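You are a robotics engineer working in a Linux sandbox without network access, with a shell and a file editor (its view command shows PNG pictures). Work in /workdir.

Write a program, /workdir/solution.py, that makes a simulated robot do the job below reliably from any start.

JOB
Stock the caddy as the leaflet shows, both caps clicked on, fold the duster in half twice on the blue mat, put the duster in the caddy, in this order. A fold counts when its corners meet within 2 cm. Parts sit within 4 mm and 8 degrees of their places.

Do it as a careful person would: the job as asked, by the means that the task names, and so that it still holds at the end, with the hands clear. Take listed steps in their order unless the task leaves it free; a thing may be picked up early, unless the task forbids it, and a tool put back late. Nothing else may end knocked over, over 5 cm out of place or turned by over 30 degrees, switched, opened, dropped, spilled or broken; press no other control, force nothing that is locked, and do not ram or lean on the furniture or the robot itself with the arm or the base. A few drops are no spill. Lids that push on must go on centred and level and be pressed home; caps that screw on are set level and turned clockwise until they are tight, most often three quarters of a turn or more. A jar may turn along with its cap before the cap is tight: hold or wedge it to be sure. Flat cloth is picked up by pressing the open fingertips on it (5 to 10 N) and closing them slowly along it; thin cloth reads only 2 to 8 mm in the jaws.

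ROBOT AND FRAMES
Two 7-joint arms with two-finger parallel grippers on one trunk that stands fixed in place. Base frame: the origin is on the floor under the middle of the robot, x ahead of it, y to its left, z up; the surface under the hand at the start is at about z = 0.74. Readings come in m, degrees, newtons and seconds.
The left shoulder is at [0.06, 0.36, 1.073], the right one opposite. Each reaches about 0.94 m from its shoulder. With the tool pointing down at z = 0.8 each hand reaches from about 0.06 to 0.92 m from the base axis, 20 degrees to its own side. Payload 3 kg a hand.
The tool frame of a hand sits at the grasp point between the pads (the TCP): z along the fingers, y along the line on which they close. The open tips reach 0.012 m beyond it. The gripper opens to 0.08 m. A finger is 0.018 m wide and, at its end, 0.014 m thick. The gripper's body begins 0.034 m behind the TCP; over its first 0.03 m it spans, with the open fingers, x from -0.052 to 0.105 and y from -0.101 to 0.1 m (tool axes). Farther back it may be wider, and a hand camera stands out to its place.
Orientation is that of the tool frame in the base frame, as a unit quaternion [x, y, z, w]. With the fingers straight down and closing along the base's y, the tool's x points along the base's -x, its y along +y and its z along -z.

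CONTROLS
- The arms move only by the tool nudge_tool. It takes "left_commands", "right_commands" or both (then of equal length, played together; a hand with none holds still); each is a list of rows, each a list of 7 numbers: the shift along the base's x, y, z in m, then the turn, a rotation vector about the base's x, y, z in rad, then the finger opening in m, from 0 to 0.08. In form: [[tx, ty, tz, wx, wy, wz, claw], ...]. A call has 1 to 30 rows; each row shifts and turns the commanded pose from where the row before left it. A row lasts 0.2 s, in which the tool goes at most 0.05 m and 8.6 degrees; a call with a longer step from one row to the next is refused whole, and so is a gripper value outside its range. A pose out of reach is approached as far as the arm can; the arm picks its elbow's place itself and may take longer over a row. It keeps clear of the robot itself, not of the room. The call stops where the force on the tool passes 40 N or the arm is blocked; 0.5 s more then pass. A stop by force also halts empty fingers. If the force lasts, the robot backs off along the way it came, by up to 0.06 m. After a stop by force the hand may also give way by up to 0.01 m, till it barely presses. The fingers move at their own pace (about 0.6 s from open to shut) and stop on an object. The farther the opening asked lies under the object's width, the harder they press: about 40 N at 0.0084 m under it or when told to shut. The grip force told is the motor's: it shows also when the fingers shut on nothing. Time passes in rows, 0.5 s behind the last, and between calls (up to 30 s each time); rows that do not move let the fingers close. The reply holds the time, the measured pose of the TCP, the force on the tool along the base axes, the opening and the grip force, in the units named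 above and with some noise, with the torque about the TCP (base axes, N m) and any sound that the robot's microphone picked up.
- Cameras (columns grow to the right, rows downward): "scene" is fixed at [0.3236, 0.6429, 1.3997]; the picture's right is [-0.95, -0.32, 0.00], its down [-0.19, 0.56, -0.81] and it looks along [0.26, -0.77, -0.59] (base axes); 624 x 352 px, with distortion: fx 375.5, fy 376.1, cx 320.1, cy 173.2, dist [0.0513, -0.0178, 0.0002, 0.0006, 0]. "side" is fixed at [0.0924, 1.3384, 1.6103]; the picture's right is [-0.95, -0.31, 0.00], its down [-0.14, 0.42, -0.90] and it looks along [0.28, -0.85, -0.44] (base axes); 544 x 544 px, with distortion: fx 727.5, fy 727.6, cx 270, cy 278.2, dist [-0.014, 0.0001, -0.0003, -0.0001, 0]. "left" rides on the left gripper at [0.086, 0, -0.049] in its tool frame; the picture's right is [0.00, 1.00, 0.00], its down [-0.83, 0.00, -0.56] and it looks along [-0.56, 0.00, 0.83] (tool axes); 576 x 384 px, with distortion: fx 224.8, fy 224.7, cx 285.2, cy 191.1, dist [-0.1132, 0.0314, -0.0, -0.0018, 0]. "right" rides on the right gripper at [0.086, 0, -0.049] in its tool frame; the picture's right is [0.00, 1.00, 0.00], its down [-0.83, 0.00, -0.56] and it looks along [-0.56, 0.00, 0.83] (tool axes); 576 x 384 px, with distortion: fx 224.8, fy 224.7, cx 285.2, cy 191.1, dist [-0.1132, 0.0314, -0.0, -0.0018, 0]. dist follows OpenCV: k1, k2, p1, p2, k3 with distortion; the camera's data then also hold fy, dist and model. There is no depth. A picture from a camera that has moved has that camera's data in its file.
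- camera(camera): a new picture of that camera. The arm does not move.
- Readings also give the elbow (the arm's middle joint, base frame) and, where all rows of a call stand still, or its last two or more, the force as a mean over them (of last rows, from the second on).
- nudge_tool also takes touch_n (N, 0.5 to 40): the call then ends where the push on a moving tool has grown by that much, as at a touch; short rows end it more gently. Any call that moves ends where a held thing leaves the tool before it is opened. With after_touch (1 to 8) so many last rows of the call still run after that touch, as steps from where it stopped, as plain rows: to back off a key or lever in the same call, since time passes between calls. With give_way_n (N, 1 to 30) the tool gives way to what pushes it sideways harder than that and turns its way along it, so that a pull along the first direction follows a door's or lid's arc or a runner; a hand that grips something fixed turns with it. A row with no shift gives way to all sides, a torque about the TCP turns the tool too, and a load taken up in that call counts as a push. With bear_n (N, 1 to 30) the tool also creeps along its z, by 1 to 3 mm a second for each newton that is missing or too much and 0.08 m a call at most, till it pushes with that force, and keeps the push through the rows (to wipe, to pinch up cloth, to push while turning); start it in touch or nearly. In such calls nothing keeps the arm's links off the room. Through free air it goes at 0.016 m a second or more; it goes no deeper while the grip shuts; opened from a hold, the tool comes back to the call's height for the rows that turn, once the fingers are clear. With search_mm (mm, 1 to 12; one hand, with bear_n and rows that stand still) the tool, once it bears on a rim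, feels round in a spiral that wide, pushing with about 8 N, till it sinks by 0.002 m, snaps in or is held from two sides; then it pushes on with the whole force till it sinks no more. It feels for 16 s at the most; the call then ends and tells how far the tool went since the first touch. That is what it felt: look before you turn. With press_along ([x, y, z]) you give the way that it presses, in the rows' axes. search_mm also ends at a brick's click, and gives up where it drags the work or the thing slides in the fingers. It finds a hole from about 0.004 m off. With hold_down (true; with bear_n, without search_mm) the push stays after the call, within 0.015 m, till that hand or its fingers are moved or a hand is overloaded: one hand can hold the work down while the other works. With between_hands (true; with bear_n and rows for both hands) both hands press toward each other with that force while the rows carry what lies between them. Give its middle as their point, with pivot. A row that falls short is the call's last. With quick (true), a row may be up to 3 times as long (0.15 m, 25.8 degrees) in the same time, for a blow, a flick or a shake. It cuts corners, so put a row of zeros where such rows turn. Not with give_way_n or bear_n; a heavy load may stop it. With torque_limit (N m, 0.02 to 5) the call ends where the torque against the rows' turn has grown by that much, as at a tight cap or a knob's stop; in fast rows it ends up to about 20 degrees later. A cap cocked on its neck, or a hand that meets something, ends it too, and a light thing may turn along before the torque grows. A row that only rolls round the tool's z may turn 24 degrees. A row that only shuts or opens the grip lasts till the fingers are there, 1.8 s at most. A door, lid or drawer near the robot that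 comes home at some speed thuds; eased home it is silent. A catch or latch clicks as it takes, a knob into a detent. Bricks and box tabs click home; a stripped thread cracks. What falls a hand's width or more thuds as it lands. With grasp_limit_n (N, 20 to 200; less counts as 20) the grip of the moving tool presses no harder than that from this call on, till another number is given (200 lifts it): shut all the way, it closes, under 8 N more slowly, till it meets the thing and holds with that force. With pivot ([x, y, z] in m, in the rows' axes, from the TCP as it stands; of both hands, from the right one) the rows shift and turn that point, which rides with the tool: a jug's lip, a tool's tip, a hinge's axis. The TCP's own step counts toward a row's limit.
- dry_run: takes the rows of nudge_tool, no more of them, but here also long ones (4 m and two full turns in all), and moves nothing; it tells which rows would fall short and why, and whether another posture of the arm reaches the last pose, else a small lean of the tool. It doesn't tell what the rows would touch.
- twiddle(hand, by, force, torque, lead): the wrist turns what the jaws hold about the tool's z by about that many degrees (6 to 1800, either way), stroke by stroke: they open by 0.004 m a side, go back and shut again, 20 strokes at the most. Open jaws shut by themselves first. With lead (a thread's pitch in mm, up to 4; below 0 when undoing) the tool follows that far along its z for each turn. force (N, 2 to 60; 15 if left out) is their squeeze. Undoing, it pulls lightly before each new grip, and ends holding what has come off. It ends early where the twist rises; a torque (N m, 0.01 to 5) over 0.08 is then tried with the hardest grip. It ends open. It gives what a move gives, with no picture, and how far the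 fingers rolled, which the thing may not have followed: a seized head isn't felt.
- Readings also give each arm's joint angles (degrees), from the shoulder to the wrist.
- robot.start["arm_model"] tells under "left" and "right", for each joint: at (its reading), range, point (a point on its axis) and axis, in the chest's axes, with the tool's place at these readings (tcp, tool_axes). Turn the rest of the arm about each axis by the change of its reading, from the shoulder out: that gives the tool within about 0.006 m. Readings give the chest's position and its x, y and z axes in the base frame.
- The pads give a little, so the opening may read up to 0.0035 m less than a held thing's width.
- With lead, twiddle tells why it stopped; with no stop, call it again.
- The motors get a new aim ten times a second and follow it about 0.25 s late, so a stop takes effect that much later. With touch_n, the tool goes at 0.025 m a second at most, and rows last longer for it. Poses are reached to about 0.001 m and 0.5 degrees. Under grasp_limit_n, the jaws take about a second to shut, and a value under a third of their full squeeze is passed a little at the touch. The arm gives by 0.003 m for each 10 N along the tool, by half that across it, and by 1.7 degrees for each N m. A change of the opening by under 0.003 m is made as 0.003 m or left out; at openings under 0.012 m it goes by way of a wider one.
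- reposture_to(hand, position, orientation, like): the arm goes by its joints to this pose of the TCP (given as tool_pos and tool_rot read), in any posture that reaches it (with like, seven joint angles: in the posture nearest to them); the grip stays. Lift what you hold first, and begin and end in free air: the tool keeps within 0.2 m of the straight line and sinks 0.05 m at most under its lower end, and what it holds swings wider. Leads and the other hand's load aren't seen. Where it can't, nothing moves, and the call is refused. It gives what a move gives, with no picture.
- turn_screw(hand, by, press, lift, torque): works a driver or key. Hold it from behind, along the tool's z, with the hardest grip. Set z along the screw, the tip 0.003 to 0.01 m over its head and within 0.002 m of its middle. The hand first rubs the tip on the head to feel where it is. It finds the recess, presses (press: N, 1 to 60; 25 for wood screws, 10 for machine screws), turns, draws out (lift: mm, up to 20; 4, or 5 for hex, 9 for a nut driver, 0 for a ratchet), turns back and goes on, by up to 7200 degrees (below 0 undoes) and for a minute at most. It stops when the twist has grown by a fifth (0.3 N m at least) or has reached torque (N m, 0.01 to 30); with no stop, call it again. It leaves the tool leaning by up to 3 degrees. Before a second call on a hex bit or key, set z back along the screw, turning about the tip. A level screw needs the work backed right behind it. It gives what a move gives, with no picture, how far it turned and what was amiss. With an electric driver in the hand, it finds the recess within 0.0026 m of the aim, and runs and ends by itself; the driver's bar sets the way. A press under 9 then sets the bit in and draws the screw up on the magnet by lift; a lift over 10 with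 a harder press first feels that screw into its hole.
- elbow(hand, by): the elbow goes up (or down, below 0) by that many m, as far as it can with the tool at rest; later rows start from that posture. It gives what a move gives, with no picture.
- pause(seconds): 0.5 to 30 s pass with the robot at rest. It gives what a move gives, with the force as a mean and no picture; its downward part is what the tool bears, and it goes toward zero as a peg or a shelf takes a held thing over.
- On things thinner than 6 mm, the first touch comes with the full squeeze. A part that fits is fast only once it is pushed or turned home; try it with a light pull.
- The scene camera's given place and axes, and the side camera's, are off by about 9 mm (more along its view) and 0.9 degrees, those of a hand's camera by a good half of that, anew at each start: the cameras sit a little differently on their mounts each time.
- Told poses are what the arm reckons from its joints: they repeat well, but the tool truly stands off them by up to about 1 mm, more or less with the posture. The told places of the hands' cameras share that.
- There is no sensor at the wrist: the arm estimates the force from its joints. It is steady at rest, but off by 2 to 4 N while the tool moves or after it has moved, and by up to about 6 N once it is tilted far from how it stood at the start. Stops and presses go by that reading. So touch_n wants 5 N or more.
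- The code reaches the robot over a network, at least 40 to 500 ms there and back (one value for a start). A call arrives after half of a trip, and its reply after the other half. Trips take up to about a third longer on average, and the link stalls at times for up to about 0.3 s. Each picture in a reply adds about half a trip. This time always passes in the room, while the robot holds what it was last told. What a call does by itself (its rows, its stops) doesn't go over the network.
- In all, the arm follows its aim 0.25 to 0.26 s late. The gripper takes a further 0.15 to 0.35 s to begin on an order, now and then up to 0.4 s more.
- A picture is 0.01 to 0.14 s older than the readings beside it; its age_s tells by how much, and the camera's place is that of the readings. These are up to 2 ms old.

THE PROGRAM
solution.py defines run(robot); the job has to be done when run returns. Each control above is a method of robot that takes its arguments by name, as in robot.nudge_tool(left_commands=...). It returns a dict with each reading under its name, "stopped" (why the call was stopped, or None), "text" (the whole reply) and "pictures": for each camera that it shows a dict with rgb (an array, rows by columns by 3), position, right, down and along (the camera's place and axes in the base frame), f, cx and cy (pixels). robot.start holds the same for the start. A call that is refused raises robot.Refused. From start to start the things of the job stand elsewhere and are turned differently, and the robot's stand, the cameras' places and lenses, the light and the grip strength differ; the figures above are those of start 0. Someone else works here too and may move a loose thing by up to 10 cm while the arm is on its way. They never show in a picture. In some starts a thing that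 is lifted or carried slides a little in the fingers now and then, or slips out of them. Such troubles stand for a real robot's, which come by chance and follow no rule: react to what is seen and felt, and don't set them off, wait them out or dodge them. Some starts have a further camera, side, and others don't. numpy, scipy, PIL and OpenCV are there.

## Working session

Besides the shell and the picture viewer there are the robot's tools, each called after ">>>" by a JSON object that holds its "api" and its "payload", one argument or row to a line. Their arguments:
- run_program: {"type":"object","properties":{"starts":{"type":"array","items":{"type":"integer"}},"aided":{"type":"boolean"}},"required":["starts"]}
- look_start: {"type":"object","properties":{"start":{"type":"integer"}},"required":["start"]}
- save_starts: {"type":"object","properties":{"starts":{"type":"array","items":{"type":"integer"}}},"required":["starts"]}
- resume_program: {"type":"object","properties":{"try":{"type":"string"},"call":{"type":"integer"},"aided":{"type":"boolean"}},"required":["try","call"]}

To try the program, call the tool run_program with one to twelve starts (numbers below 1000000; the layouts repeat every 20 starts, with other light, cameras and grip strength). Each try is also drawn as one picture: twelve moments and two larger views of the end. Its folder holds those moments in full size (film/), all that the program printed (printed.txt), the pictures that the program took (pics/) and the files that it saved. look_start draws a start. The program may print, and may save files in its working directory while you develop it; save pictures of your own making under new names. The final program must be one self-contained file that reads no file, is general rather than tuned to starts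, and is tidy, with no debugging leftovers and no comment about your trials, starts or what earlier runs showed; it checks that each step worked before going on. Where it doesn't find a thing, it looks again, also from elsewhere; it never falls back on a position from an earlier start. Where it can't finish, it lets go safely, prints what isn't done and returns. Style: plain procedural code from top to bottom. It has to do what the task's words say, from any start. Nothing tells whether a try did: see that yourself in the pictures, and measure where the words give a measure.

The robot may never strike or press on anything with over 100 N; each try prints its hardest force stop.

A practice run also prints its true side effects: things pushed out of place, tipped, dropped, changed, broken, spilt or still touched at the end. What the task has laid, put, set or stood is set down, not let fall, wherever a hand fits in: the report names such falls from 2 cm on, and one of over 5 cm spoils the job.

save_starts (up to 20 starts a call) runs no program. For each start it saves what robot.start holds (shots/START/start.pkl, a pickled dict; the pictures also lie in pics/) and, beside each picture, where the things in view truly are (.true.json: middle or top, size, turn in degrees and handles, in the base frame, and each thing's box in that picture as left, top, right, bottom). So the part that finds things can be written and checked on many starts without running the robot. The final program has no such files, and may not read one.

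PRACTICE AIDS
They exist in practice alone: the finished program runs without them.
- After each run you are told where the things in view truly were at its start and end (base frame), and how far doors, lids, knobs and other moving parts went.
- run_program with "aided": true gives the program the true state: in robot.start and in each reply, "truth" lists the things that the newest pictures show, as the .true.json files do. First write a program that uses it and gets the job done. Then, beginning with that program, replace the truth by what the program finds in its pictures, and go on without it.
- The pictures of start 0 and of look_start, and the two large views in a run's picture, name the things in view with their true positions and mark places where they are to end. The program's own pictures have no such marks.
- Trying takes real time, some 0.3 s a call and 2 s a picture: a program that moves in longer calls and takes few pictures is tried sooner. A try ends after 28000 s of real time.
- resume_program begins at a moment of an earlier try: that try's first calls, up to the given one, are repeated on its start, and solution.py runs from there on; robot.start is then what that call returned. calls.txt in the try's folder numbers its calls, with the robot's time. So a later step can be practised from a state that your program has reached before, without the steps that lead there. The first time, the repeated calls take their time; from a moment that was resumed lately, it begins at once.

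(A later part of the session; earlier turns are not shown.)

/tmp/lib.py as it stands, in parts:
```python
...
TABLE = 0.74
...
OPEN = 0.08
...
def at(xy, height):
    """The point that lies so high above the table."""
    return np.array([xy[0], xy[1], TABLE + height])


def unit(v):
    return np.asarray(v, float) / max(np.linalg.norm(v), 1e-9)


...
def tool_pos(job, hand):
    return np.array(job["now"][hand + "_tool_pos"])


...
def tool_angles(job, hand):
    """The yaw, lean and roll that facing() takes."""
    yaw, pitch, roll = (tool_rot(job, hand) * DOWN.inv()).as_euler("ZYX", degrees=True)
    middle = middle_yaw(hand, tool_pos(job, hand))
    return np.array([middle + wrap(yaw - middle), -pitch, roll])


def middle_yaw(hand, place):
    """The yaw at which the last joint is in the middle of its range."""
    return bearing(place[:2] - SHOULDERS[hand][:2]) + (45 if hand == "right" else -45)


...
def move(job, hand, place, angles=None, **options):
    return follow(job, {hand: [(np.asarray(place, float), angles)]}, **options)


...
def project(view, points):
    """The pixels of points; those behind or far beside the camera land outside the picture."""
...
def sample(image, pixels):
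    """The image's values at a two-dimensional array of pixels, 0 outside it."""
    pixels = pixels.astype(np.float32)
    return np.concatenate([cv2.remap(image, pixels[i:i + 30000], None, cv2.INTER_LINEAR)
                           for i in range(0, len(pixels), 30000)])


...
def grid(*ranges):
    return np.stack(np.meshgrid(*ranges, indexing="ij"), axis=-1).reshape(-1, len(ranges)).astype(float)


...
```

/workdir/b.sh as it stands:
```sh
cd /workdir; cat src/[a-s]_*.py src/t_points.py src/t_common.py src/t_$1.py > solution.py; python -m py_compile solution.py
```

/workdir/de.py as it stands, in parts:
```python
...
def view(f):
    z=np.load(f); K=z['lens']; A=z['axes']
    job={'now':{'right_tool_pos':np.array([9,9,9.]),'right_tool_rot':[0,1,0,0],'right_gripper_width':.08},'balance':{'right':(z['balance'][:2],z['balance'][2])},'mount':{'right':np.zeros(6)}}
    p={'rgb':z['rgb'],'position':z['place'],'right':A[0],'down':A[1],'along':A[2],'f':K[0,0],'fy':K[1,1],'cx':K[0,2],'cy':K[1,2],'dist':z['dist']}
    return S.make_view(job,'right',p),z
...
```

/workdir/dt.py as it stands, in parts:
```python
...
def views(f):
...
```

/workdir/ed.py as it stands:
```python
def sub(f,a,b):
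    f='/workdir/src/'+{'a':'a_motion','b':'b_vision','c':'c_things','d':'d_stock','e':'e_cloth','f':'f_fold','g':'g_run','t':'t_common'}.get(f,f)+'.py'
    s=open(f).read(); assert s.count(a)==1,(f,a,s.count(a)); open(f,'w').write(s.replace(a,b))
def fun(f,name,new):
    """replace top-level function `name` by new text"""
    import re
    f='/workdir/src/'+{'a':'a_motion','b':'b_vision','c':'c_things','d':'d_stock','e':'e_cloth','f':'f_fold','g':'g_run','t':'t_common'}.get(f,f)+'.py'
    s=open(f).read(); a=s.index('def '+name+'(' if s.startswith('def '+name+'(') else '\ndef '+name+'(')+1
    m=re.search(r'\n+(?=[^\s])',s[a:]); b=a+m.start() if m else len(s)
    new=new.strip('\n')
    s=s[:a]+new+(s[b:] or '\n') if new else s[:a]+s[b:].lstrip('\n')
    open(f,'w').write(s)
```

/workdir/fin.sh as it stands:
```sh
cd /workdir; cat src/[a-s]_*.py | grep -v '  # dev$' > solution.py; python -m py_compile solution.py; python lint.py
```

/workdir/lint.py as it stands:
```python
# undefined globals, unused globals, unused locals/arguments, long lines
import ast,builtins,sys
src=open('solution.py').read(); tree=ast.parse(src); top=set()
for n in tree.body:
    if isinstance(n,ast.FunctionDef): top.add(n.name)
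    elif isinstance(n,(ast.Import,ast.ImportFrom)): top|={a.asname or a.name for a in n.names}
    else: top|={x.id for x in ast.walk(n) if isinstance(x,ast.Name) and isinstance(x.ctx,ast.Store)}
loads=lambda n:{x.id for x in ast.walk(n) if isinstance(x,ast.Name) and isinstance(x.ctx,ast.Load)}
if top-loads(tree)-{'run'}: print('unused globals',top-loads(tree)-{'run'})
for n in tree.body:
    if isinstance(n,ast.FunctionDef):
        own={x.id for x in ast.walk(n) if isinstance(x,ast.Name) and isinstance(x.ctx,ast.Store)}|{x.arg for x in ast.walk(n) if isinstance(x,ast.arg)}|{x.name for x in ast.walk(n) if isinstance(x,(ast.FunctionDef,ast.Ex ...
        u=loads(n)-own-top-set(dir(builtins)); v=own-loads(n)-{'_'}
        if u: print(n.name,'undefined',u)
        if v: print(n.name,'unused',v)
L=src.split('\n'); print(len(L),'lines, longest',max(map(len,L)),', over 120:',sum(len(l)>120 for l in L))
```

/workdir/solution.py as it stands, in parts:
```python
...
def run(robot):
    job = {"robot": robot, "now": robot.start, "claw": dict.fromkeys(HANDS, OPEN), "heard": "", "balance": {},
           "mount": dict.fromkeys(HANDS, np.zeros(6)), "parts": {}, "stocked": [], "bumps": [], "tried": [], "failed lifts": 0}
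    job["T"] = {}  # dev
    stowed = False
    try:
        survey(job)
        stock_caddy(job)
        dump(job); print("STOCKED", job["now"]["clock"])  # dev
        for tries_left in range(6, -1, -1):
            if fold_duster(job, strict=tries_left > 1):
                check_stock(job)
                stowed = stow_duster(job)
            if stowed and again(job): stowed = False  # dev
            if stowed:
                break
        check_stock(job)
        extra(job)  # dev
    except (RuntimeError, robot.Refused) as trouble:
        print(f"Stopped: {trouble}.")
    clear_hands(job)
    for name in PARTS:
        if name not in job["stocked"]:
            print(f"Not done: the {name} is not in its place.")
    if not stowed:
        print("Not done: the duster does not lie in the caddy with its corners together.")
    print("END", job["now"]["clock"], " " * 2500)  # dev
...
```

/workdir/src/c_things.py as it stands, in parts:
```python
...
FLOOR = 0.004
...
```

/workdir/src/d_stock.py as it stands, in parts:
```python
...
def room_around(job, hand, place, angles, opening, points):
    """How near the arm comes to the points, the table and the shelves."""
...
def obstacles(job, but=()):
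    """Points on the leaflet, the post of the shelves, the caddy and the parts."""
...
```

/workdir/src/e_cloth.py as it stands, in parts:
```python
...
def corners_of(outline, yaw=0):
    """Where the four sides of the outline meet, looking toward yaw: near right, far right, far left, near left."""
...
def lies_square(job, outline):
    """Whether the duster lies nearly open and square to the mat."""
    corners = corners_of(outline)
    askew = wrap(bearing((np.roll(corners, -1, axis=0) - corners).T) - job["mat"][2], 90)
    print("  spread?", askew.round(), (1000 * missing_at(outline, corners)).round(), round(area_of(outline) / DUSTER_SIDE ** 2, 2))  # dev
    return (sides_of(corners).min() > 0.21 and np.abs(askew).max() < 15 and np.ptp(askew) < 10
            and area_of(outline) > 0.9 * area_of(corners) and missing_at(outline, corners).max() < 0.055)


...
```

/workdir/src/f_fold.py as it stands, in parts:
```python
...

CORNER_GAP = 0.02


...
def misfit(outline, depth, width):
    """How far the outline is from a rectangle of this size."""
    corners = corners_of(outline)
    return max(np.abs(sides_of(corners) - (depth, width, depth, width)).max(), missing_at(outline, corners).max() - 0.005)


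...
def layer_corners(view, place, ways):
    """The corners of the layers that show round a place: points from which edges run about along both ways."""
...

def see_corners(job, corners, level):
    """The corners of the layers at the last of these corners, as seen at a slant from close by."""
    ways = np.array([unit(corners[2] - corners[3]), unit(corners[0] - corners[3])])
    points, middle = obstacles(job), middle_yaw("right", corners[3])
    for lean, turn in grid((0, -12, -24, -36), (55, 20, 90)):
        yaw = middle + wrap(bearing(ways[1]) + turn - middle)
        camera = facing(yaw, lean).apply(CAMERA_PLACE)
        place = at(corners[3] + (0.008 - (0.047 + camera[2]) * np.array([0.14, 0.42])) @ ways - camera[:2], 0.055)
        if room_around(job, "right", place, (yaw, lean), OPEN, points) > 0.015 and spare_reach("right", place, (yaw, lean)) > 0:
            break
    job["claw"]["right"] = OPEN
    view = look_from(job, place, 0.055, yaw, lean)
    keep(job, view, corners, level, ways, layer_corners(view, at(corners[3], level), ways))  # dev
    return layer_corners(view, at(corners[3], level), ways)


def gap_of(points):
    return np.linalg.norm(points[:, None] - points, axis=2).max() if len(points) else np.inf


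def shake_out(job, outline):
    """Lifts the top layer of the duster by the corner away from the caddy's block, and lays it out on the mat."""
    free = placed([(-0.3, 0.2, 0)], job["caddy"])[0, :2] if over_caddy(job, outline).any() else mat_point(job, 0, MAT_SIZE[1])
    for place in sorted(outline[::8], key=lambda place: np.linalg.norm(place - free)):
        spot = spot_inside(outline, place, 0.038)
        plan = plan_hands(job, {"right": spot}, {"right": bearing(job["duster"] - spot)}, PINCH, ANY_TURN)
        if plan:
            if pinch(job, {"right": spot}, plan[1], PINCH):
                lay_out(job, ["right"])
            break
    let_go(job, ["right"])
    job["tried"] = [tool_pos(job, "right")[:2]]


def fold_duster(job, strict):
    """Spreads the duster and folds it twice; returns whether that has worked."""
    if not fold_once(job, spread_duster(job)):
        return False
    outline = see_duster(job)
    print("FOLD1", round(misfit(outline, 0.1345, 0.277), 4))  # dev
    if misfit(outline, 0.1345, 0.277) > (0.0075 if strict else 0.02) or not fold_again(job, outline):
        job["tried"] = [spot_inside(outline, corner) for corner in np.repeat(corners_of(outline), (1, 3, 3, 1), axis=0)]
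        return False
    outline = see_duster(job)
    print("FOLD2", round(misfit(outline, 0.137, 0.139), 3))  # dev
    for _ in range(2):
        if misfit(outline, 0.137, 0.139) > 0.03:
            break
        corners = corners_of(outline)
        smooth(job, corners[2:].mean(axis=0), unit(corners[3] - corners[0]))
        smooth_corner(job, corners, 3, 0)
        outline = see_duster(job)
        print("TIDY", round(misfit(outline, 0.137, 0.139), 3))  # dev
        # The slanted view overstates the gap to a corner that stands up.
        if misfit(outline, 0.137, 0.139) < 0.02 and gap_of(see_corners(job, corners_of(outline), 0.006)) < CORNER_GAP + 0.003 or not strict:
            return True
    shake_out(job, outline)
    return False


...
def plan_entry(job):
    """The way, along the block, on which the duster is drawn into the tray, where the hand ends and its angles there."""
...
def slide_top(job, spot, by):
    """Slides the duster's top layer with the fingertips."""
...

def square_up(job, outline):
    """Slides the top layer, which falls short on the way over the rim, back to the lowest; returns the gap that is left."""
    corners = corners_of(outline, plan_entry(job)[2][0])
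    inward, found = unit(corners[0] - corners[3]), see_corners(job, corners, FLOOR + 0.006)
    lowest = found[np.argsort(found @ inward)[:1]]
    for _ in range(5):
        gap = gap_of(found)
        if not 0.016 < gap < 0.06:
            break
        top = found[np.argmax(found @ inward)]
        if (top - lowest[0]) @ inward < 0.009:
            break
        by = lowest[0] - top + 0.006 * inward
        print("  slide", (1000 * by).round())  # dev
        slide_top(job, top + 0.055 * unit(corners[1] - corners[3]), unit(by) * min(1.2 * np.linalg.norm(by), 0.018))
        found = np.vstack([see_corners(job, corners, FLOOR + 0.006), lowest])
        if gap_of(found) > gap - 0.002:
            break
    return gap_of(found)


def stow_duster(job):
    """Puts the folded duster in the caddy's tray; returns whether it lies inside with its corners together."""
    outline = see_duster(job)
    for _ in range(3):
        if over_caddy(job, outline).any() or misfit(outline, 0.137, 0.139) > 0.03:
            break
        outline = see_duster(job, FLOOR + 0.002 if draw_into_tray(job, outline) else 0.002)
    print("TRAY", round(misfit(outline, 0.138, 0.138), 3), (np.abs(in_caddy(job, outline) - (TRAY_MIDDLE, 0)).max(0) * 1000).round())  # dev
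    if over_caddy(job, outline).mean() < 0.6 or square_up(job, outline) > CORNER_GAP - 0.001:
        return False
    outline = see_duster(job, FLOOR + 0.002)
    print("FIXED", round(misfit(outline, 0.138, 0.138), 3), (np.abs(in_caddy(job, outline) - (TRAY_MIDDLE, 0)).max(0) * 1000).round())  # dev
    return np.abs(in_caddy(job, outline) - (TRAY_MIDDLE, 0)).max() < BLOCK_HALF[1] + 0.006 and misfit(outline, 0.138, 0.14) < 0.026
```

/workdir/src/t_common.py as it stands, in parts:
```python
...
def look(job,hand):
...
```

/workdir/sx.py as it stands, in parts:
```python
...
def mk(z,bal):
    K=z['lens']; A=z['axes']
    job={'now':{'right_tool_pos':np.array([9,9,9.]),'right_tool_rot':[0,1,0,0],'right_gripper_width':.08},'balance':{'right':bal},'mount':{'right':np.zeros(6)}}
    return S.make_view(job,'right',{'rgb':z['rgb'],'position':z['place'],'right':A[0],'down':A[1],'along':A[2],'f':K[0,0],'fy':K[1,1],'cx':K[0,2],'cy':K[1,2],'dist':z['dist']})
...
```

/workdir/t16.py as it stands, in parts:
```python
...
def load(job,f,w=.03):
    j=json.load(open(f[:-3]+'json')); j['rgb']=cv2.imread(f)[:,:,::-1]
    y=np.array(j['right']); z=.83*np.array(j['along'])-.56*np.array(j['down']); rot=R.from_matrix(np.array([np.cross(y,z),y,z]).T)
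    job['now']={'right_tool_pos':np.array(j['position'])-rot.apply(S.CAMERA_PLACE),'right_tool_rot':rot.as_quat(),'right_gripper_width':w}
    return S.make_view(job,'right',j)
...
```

View /workdir/v/a.png

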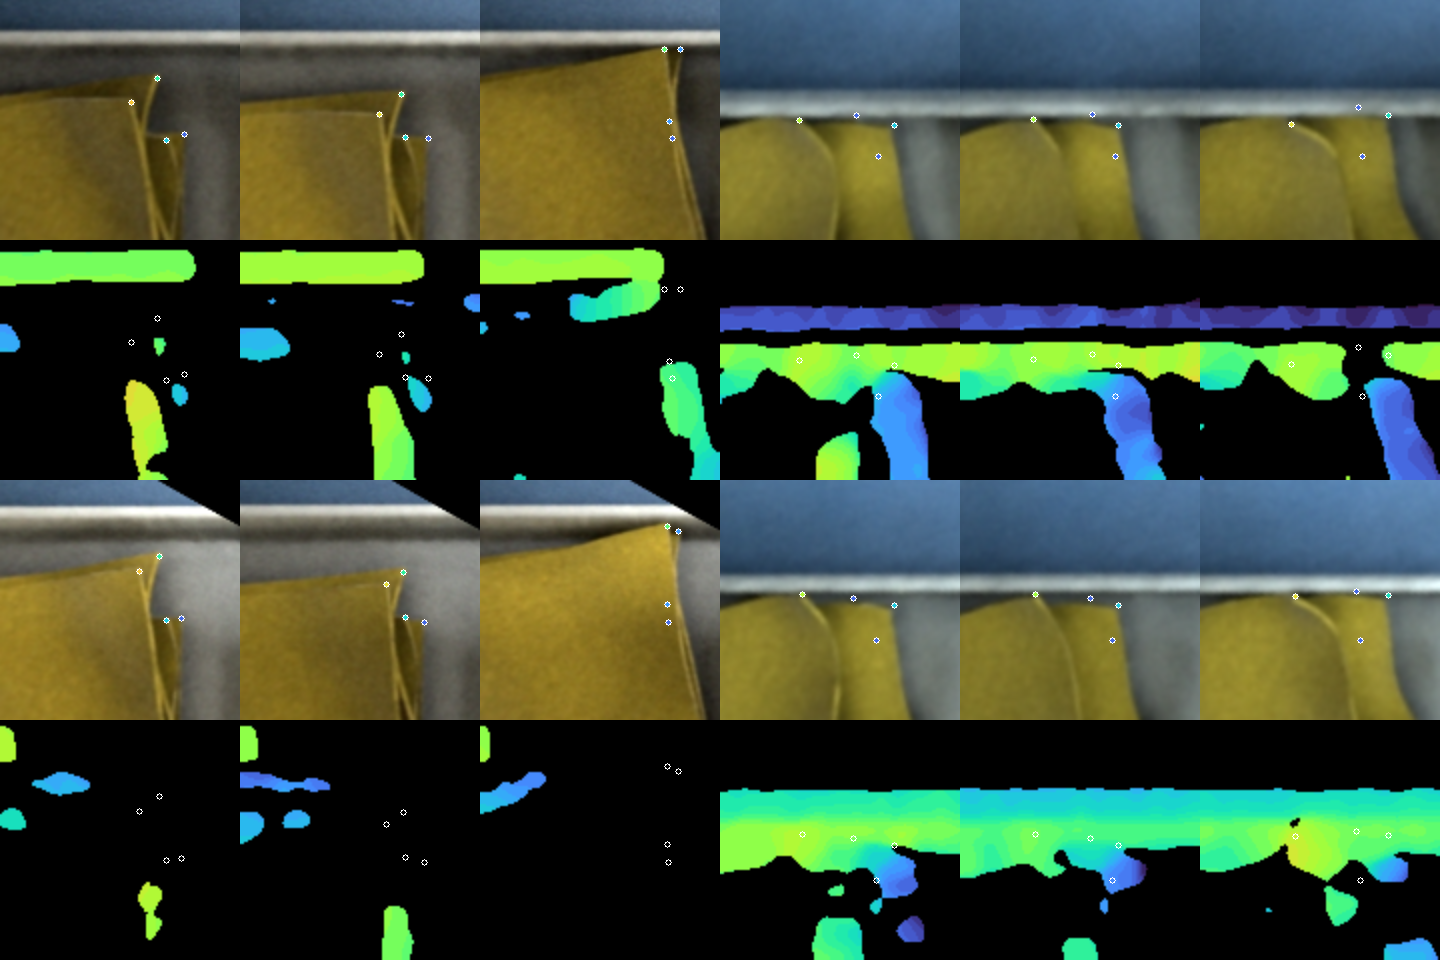

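```bash
cd /workdir && cat > sx2.py <<'EOF'
from sx import *
def sweep3(views,place,ways,win=4,noise=2e-5):
    steps,heights=np.arange(-0.015,0.045,0.0005),np.arange(0,0.04,0.001)
    eye=views[0]['place']
    rays=(at(place,0.01)+np.c_[grid(steps,steps)@ways,np.zeros(len(steps)**2)]-eye).reshape(len(steps),len(steps),3)
    points=eye+rays*((TABLE+heights-eye[2])/rays[0,0,2])[:,None,None,None]
    det=[]
    for v in views:
        l=np.log(v['smooth'][...,:2].mean(2)+8); b=v['tint'][...,1]
        cloth=ndimage.minimum_filter(b<.7*np.median(b[v['masks']['yellow']>.5]),5).astype(np.float32)
        det.append(cloth*(l-cv2.GaussianBlur(l*cloth,(0,0),3)/(cv2.GaussianBlur(cloth,(0,0),3)+1e-6)))
    a=sample(det[0],project(views[0],points[0])); b=np.array([sample(det[1],project(views[1],p)) for p in points])
    box=lambda x:ndimage.gaussian_filter(x,win,axes=(-2,-1))
    ncc=box(a*b)/np.sqrt((box(a*a)+noise)*(box(b*b)+noise))
    return ncc,points,heights,sample(views[0]['smooth'],project(views[0],points[0]))
cols=[]
for f in sorted(glob.glob('runs/*/stereo.pkl')):
    row=[]
    for d in pickle.load(open(f,'rb')):
        V=[mk(z,d['balance']) for z in d['V']]
        ncc,pts,H,rgb=sweep3(V[:2],d['c'],d['ways'],float(sys.argv[1]))
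        h=H[ncc.argmax(0)]; im=cv2.applyColorMap((h/.04*255).astype(np.uint8),cv2.COLORMAP_TURBO); im[ncc.max(0)<float(sys.argv[2])]=0
        rgb=np.clip(rgb[...,::-1]*1.5,0,255).astype(np.uint8); eye=V[0]['place']
        two=[cv2.resize(x,None,fx=2,fy=2) for x in (rgb,im)]
        for C in d['C']:
            q=eye+(C-eye)*(.75-eye[2])/(C[2]-eye[2]); p=(((q[:2]-d['c'])@d['ways'].T+.015)/.00025).astype(int)[::-1]
            for x in two: cv2.circle(x,tuple(map(int,p)),4,(255,255,255),1); cv2.circle(x,tuple(map(int,p)),3,cv2.applyColorMap(np.uint8([[(C[2]-.74)/.04*255]]),cv2.COLORMAP_TURBO)[0,0].tolist(),-1)
        row.append(np.vstack(two))
    cols.append(np.hstack(row))
cv2.imwrite('v/a.png',np.vstack(cols))
EOF
python sx2.py 5 .55
```

```text
(no output)
```

View /workdir/v/a.png

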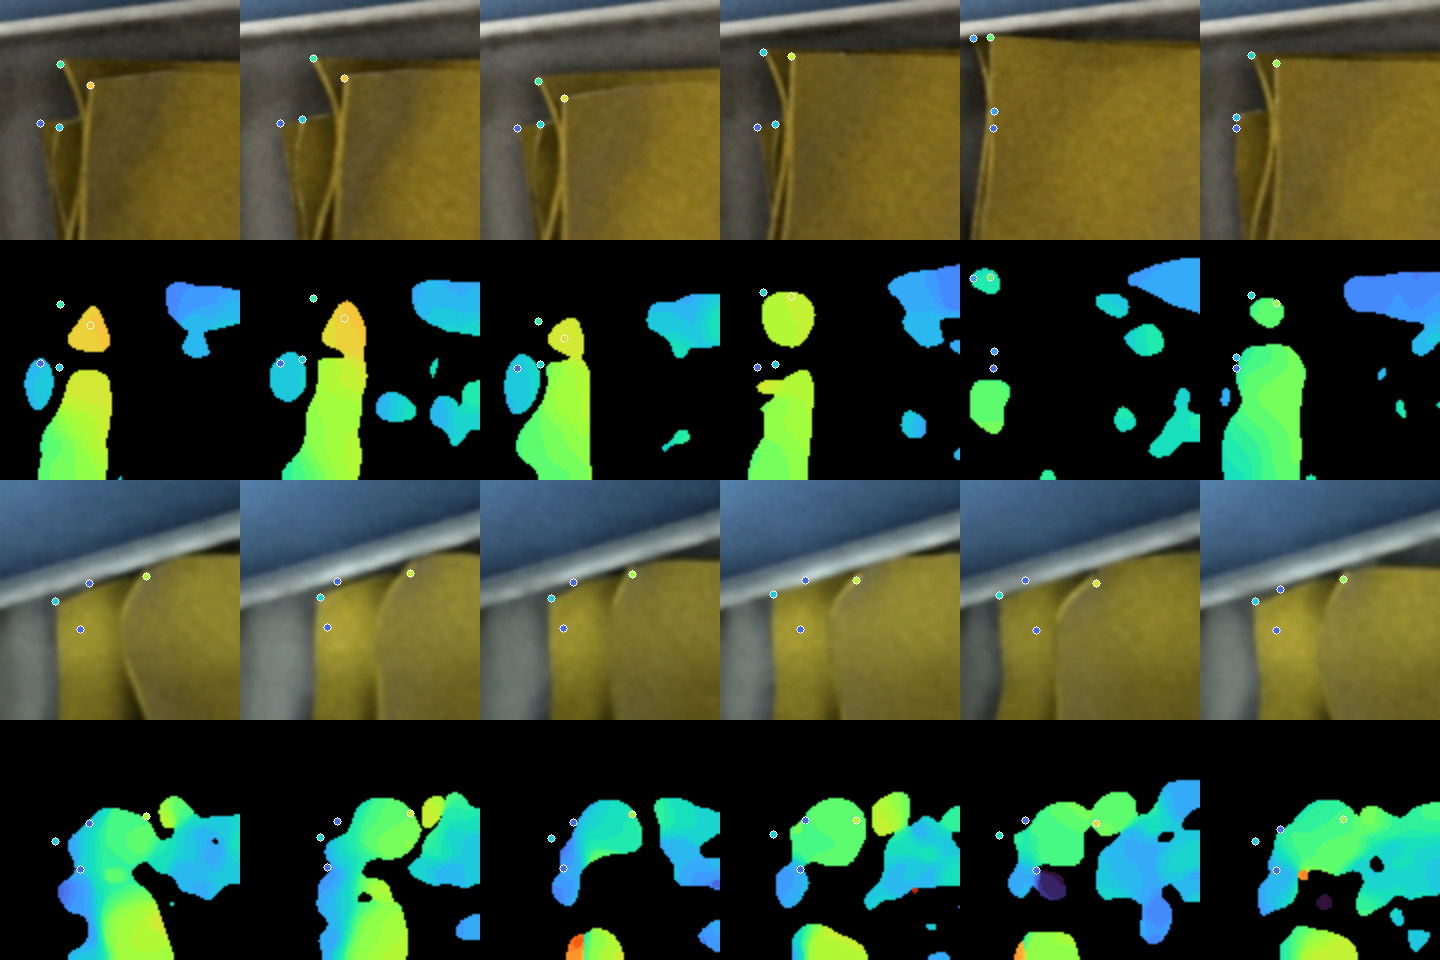

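```bash
cd /workdir && python - <<'EOF'
import pickle,numpy as np,re,os
R=pickle.load(open('v/de3.pkl','rb')); rows=[]
for f,tray,xy,d,qq,e,P,C,q,W,c in R:
    if tray or e[0]>23 or f<'runs/073': continue
    L=open(os.path.dirname(f)+'/printed.txt').read().split('\n'); n=int(f[-6:-4])
    i=[k for k,l in enumerate(L) if l.startswith('GAP %d '%n)][0]; see=[l for l in L[:i] if l.startswith('SEE')]
    sides=lambda l:np.array(re.findall(r'\]\] \[([^\]]*)\]',l)[0].split(),float)
    gap0=max(eval(see[-2][see[-2].rindex('['):]) or [99])
    s=sides(see[-1]); uv=(C[:,:2]-c)@W.T*1000
    rows.append((s[3],'%s w %d/%d d %d/%d e%.0f h%.0f xy %.0f/%.0f before %d du %.0f dv %.0f'%(f[6:].replace('start','').replace('/close0',':')[:-4],s[3],s[1],s[2],s[0],e[0],1000*(C[:,2].max()-.74),xy,d,gap0,*np.ptp(uv,axis=0))))
for r in sorted(rows): print(r[1])
EOF
```

```text
79_408:1 w 133/136 d 147/135 e6 h20 xy 33/37 before 32 du 33 dv 9
81_438:1 w 135/135 d 140/136 e5 h14 xy 9/12 before 18 du 4 dv 8
79_400:1 w 136/137 d 140/138 e15 h8 xy 13/15 before 14 du 6 dv 12
80_435:3 w 136/142 d 140/136 e0 h10 xy 9/12 before 8 du 4 dv 9
81_445:1 w 137/141 d 142/134 e0 h5 xy 16/16 before 76 du 4 dv 16
81_464:1 w 137/137 d 142/135 e18 h16 xy 14/19 before 20 du 8 dv 14
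79_417:1 w 138/135 d 139/138 e11 h9 xy 13/15 before 14 du 9 dv 10
80_422:3 w 138/138 d 139/136 e0 h13 xy 9/15 before 15 du 3 dv 8
81_441:1 w 138/134 d 143/134 e16 h10 xy 15/17 before 19 du 9 dv 11
74_203:1 w 139/142 d 140/137 e0 h4 xy 22/22 before 21 du 6 dv 22
79_408:4 w 139/137 d 135/143 e18 h15 xy 20/21 before 19 du 4 dv 20
80_422:1 w 139/140 d 138/138 e23 h18 xy 26/31 before 39 du 24 dv 13
80_429:1 w 139/136 d 144/136 e0 h3 xy 14/14 before 81 du 5 dv 13
80_435:1 w 139/135 d 142/134 e11 h7 xy 13/13 before 16 du 8 dv 10
80_451:1 w 139/142 d 140/140 e6 h6 xy 9/10 before 47 du 9 dv 3
81_447:9 w 139/141 d 142/137 e0 h11 xy 15/16 before 10 du 11 dv 10
79_403:1 w 140/136 d 138/137 e3 h7 xy 16/17 before 50 du 5 dv 15
79_404:1 w 140/139 d 141/137 e4 h15 xy 11/18 before 52 du 5 dv 10
80_431:1 w 140/138 d 138/135 e9 h13 xy 7/14 before 33 du 7 dv 7
81_438:5 w 140/136 d 139/137 e10 h14 xy 12/14 before 26 du 8 dv 11
73_213:1 w 141/139 d 140/137 e0 h8 xy 17/17 before 15 du 3 dv 17
79_416:1 w 141/135 d 137/137 e18 h12 xy 16/16 before 18 du 6 dv 14
80_428:4 w 141/134 d 141/134 e0 h11 xy 21/22 before 22 du 9 dv 21
80_428:5 w 141/135 d 143/137 e0 h11 xy 22/22 before 21 du 7 dv 22
79_418:1 w 142/136 d 146/137 e7 h5 xy 11/12 before 9 du 11 dv 5
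80_424:1 w 142/140 d 139/139 e8 h6 xy 12/12 before 60 du 7 dv 12
80_431:4 w 142/138 d 140/138 e6 h20 xy 14/21 before 49 du 13 dv 6
80_444:1 w 142/142 d 139/135 e0 h12 xy 22/23 before 19 du 13 dv 21
81_447:4 w 142/138 d 139/137 e0 h9 xy 18/18 before 16 du 12 dv 12
81_452:1 w 142/135 d 139/137 e22 h18 xy 19/24 before 18 du 17 dv 14
79_419:1 w 143/134 d 140/136 e15 h13 xy 12/16 before 16 du 6 dv 11
79_402:1 w 144/136 d 142/137 e10 h13 xy 14/17 before 18 du 5 dv 14
79_410:1 w 144/135 d 139/137 e4 h11 xy 9/12 before 60 du 5 dv 7
79_415:1 w 144/134 d 141/134 e15 h8 xy 13/13 before 12 du 5 dv 12
80_428:1 w 144/136 d 142/136 e12 h15 xy 10/17 before 9 du 6 dv 10
81_447:1 w 144/138 d 141/136 e17 h10 xy 19/20 before 17 du 8 dv 17
79_402:2 w 145/136 d 141/137 e15 h13 xy 18/20 before 14 du 5 dv 18
79_404:3 w 145/137 d 147/129 e18 h10 xy 19/20 before 20 du 13 dv 19
81_452:5 w 145/133 d 139/136 e11 h11 xy 8/11 before 14 du 4 dv 8
```

```bash
cd /workdir && cat > /tmp/e.py <<'EOF'
from ed import *
sub('f','''CORNER_GAP = 0.02
''','''CORNER_GAP = 0.0185              # the 2 cm within which corners must meet, less the error of measuring
CORNER_RISE = 0.016              # how high the top corner may stand above the lowest
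''')
sub('f','''def see_corners(job, corners, level):
    """The corners of the layers at the last of these corners, as seen at a slant from close by."""
    ways = np.array([unit(corners[2] - corners[3]), unit(corners[0] - corners[3])])
    points, middle = obstacles(job), middle_yaw("right", corners[3])
''','''def ways_from(corners):
    """The ways along the two sides that meet at the last of these corners."""
    return np.array([unit(corners[2] - corners[3]), unit(corners[0] - corners[3])])


def see_corners(job, corners, level):
    """The corners of the layers at the last of these corners, as seen at a slant from close by."""
    ways, points, middle = ways_from(corners), obstacles(job), middle_yaw("right", corners[3])
''')
sub('f','''

def shake_out(job, outline):''','''

def cloth_detail(view):
    """The fine light and shade within the cloth, 0 outside it."""
    light, blueness = np.log(view["smooth"][..., :2].mean(axis=2) + 8), view["tint"][..., 1]
    typical = np.average(blueness, weights=view["masks"]["yellow"] + 1e-9)
    cloth = ndimage.minimum_filter(blueness < 0.7 * typical, 5).astype(np.float32)
    return cloth * (light - cv2.GaussianBlur(light * cloth, (0, 0), 3) / (cv2.GaussianBlur(cloth, (0, 0), 3) + 1e-6))


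def highest_in(views, patch):
    """How high above the table the cloth rises where the first of two views shows it before this patch of points."""
    def nearby(values):
        return ndimage.gaussian_filter(values, (0, 5, 5))

    eye, heights = views[0]["place"], np.arange(0, 0.04, 0.001)
    points = eye + (patch - eye) * ((TABLE + heights - eye[2]) / (patch[0, 0, 2] - eye[2]))[:, None, None, None]
    first, second = (sample(cloth_detail(view), project(view, np.concatenate(points))).reshape(points.shape[:3]) for view in views)
    match = nearby(first * second) / np.sqrt((nearby(first ** 2) + 2e-5) * (nearby(second ** 2) + 2e-5))
    return ndimage.minimum_filter(heights[match.argmax(axis=0)] * (match.max(axis=0) > 0.55), 5)[5:-5, 5:-5].max()


def corners_meet(job, corners, found, floor):
    """Whether the corners just found lie close together, also in height, which takes a second view."""
    if gap_of(found) > CORNER_GAP:
        return False
    ways, points, views = ways_from(corners), obstacles(job), [look(job, "right")]
    places = [tool_pos(job, "right") + np.append(by * ways.sum(axis=0), 0) for by in (0.012, -0.012)]
    rooms = [min(room_around(job, "right", place, tool_angles(job, "right"), OPEN, points), 0.012) for place in places]
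    move(job, "right", places[np.argmax(rooms)], rest=1)
    views.append(look(job, "right"))
    outermost = ((found - corners[3]) @ ways.T).min(axis=0)
    patch = corners[3] + (outermost + 0.0005 * grid(range(-30, 22), range(-20, 66))) @ ways
    print("  rise", highest_in(views, np.array([at(point, floor + 0.006) for point in patch]).reshape(52, 86, 3)) - floor)  # dev
    return highest_in(views, np.array([at(point, floor + 0.006) for point in patch]).reshape(52, 86, 3)) < floor + CORNER_RISE - 0.0005


def shake_out(job, outline):''')
sub('f','''        # The slanted view overstates the gap to a corner that stands up.
        if misfit(outline, 0.137, 0.139) < 0.02 and gap_of(see_corners(job, corners_of(outline), 0.006)) < CORNER_GAP + 0.003 or not strict:
            return True''','''        corners = corners_of(outline)
        if not strict or misfit(outline, 0.137, 0.139) < 0.02 and corners_meet(job, corners, see_corners(job, corners, 0.006), 0.001):
            return True''')
fun('f','square_up','''
def square_up(job, outline):
    """Slides the top layer, which falls short on the way over the rim, back to the lowest; returns whether their corners meet."""
    corners = corners_of(outline, plan_entry(job)[2][0])
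    inward, found = unit(corners[0] - corners[3]), see_corners(job, corners, FLOOR + 0.006)
    lowest = found[np.argsort(found @ inward)[:1]]
    for _ in range(5):
        gap = gap_of(found)
        if not 0.016 < gap < 0.06:
            break
        top = found[np.argmax(found @ inward)]
        if (top - lowest[0]) @ inward < 0.009:
            break
        by = lowest[0] - top + 0.006 * inward
        print("  slide", (1000 * by).round())  # dev
        slide_top(job, top + 0.055 * unit(corners[1] - corners[3]), unit(by) * min(1.2 * np.linalg.norm(by), 0.018))
        found = np.vstack([see_corners(job, corners, FLOOR + 0.006), lowest])
        if gap_of(found) > gap - 0.002:
            break
    return corners_meet(job, corners, found, FLOOR)
''')
sub('f','square_up(job, outline) > CORNER_GAP - 0.001:','not square_up(job, outline):')
EOF
PYTHONPATH=. python /tmp/e.py; sh b.sh all; cat > sx3.py <<'EOF'
from sx import *
for f in sorted(glob.glob('runs/*/stereo.pkl')):
    for d in pickle.load(open(f,'rb')):
        V=[mk(z,d['balance']) for z in d['V']]; W=d['ways']; found=layer_corners(V[0],at(d['c'],.01),W)
        if not len(found): print('none'); continue
        o=((found-d['c'])@W.T).min(0); out=[]
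        for top in (16,22,28):
            patch=d['c']+(o+.0005*grid(range(-30,top),range(-20,66)))@W
            out.append(round(1000*highest_in(V[:2],np.array([at(p,.01) for p in patch]).reshape(-1,86,3)))-4)
        print(round(1000*(d['C'][:,2].max()-.744)),out,(o*1000).round(),round(1000*gap_of(found)),round(1000*gap_of(d['C'])))
EOF
python sx3.py
```

```text
22 [22, 21, 21] [-0. -0.] 9 25
22 [22, 21, 21] [-1. -5.] 23 26
20 [19, 19, 19] [ 4. -1.] 8 22
18 [18, 18, 18] [-3. -4.] 7 26
13 [10, 10, 10] [ -6. -12.] 0 27
15 [13, 13, 14] [-3. -2.] 6 23
17 [15, 15, 15] [15.  0.] 0 25
18 [19, 19, 19] [14.  6.] 0 27
16 [11, 11, 11] [14.  4.] 0 25
18 [17, 17, 17] [14. -1.] 0 24
20 [13, 13, 13] [14. -4.] 0 26
15 [15, 26, 15] [16. -1.] 0 24
```

```bash
cd /workdir && cat > sx4.py <<'EOF'
from sx import *
for f in sorted(glob.glob('runs/*/stereo.pkl')):
    for d in pickle.load(open(f,'rb')):
        V=[mk(z,d['balance']) for z in d['V']]; W=d['ways']
        print(round(1000*min(.099,gap_of(d['found']))),[round(1000*min(.099,gap_of(layer_corners(v,at(d['c'],.01),W)))) for v in V],round(1000*gap_of(d['C'][:,:2])),round(1000*gap_of(d['C'])))
EOF
python sx4.py
```

```text
9 [9, 5, 0] 16 25
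23 [23, 20, 22] 18 26
8 [8, 0, 0] 14 22
7 [7, 4, 99] 20 26
4 [0, 0, 99] 24 27
6 [6, 0, 99] 19 23
18 [0, 16, 18] 19 25
0 [0, 0, 0] 21 27
0 [0, 18, 0] 20 25
0 [0, 0, 0] 17 24
0 [0, 0, 16] 19 26
22 [0, 0, 21] 19 24
```

```bash
cd /workdir && cat > /tmp/e.py <<'EOF'
from ed import *
sub('f','CORNER_RISE = 0.016              # how high the top corner may stand above the lowest','CORNER_RISE = 0.0145             # how high the top corner may stand above the surface')
sub('f','''    patch = corners[3] + (outermost + 0.0005 * grid(range(-30, 22), range(-20, 66))) @ ways
    print("  rise", highest_in(views, np.array([at(point, floor + 0.006) for point in patch]).reshape(52, 86, 3)) - floor)  # dev
    return highest_in(views, np.array([at(point, floor + 0.006) for point in patch]).reshape(52, 86, 3)) < floor + CORNER_RISE - 0.0005
''','''    patch = np.array([[at(corners[3] + (outermost + (along, across)) @ ways, level) for across in np.arange(-0.01, 0.033, 0.0005)]
                      for along in np.arange(-0.015, 0.009, 0.0005)])
    print("  rise", highest_in(views, patch) - level + 0.006)  # dev
    return highest_in(views, patch) < level + CORNER_RISE
''')
sub('f','CORNER_RISE = 0.0145             # how high the top corner may stand above the surface','CORNER_RISE = 0.0095             # how far the top corner may stand up from the folded duster')
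sub('f','def corners_meet(job, corners, found, floor):','def corners_meet(job, corners, found, level):')
sub('f','see_corners(job, corners, 0.006), 0.001)','see_corners(job, corners, 0.006), 0.006)')
sub('f','corners_meet(job, corners, found, FLOOR)','corners_meet(job, corners, found, FLOOR + 0.006)')
sub('g','range(6, -1, -1)','range(8, -1, -1)')
sub('f','''    """How high above the table the cloth rises where the first of two views shows it before this patch of points."""''','''    """From two views, the greatest height of the cloth that the first one shows in line with this patch of points."""''')
EOF
PYTHONPATH=. python /tmp/e.py; sh fin.sh; python - <<'EOF'
# dry check of corners_meet with stored views
import pickle,time,numpy as np,solution as S
from sx import mk
d=pickle.load(open('runs/093_start203/stereo.pkl','rb'))
for e in d:
    V=[mk(z,e['balance']) for z in e['V']]; it=iter(V)
    S.look=lambda j,h:next(it); S.move=lambda *a,**k:None; S.obstacles=lambda j:np.zeros((1,3)); S.room_around=lambda *a:.1
    job={'now':{'right_tool_pos':[.5,-.3,.8],'right_tool_rot':[0,1,0,0]}}
    t=time.time(); print(S.corners_meet(job,e['c']+np.array([e['ways'][1],e['ways'].sum(0),e['ways'][0],[0,0]])*.135,e['found'],.01),round(time.time()-t,2))
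EOF
rm -rf src_bak14; cp -r src src_bak14; cp solution.py src_bak14/solution_095.py
```

```text
1961 lines, longest 143 , over 120: 72
False 0.09
False 0.0
False 0.08
False 0.08
True 0.08
True 0.08
```

```bash
cd /workdir && sed -i 's/^CORNER_RISE = 0.0095/CORNER_RISE = 0.0085/' src/f_fold.py && sh fin.sh && cp src/f_fold.py src_bak14/ && cp solution.py src_bak14/solution_095.py; grep -c "# dev" solution.py
```

```text
1961 lines, longest 143 , over 120: 72
0
```

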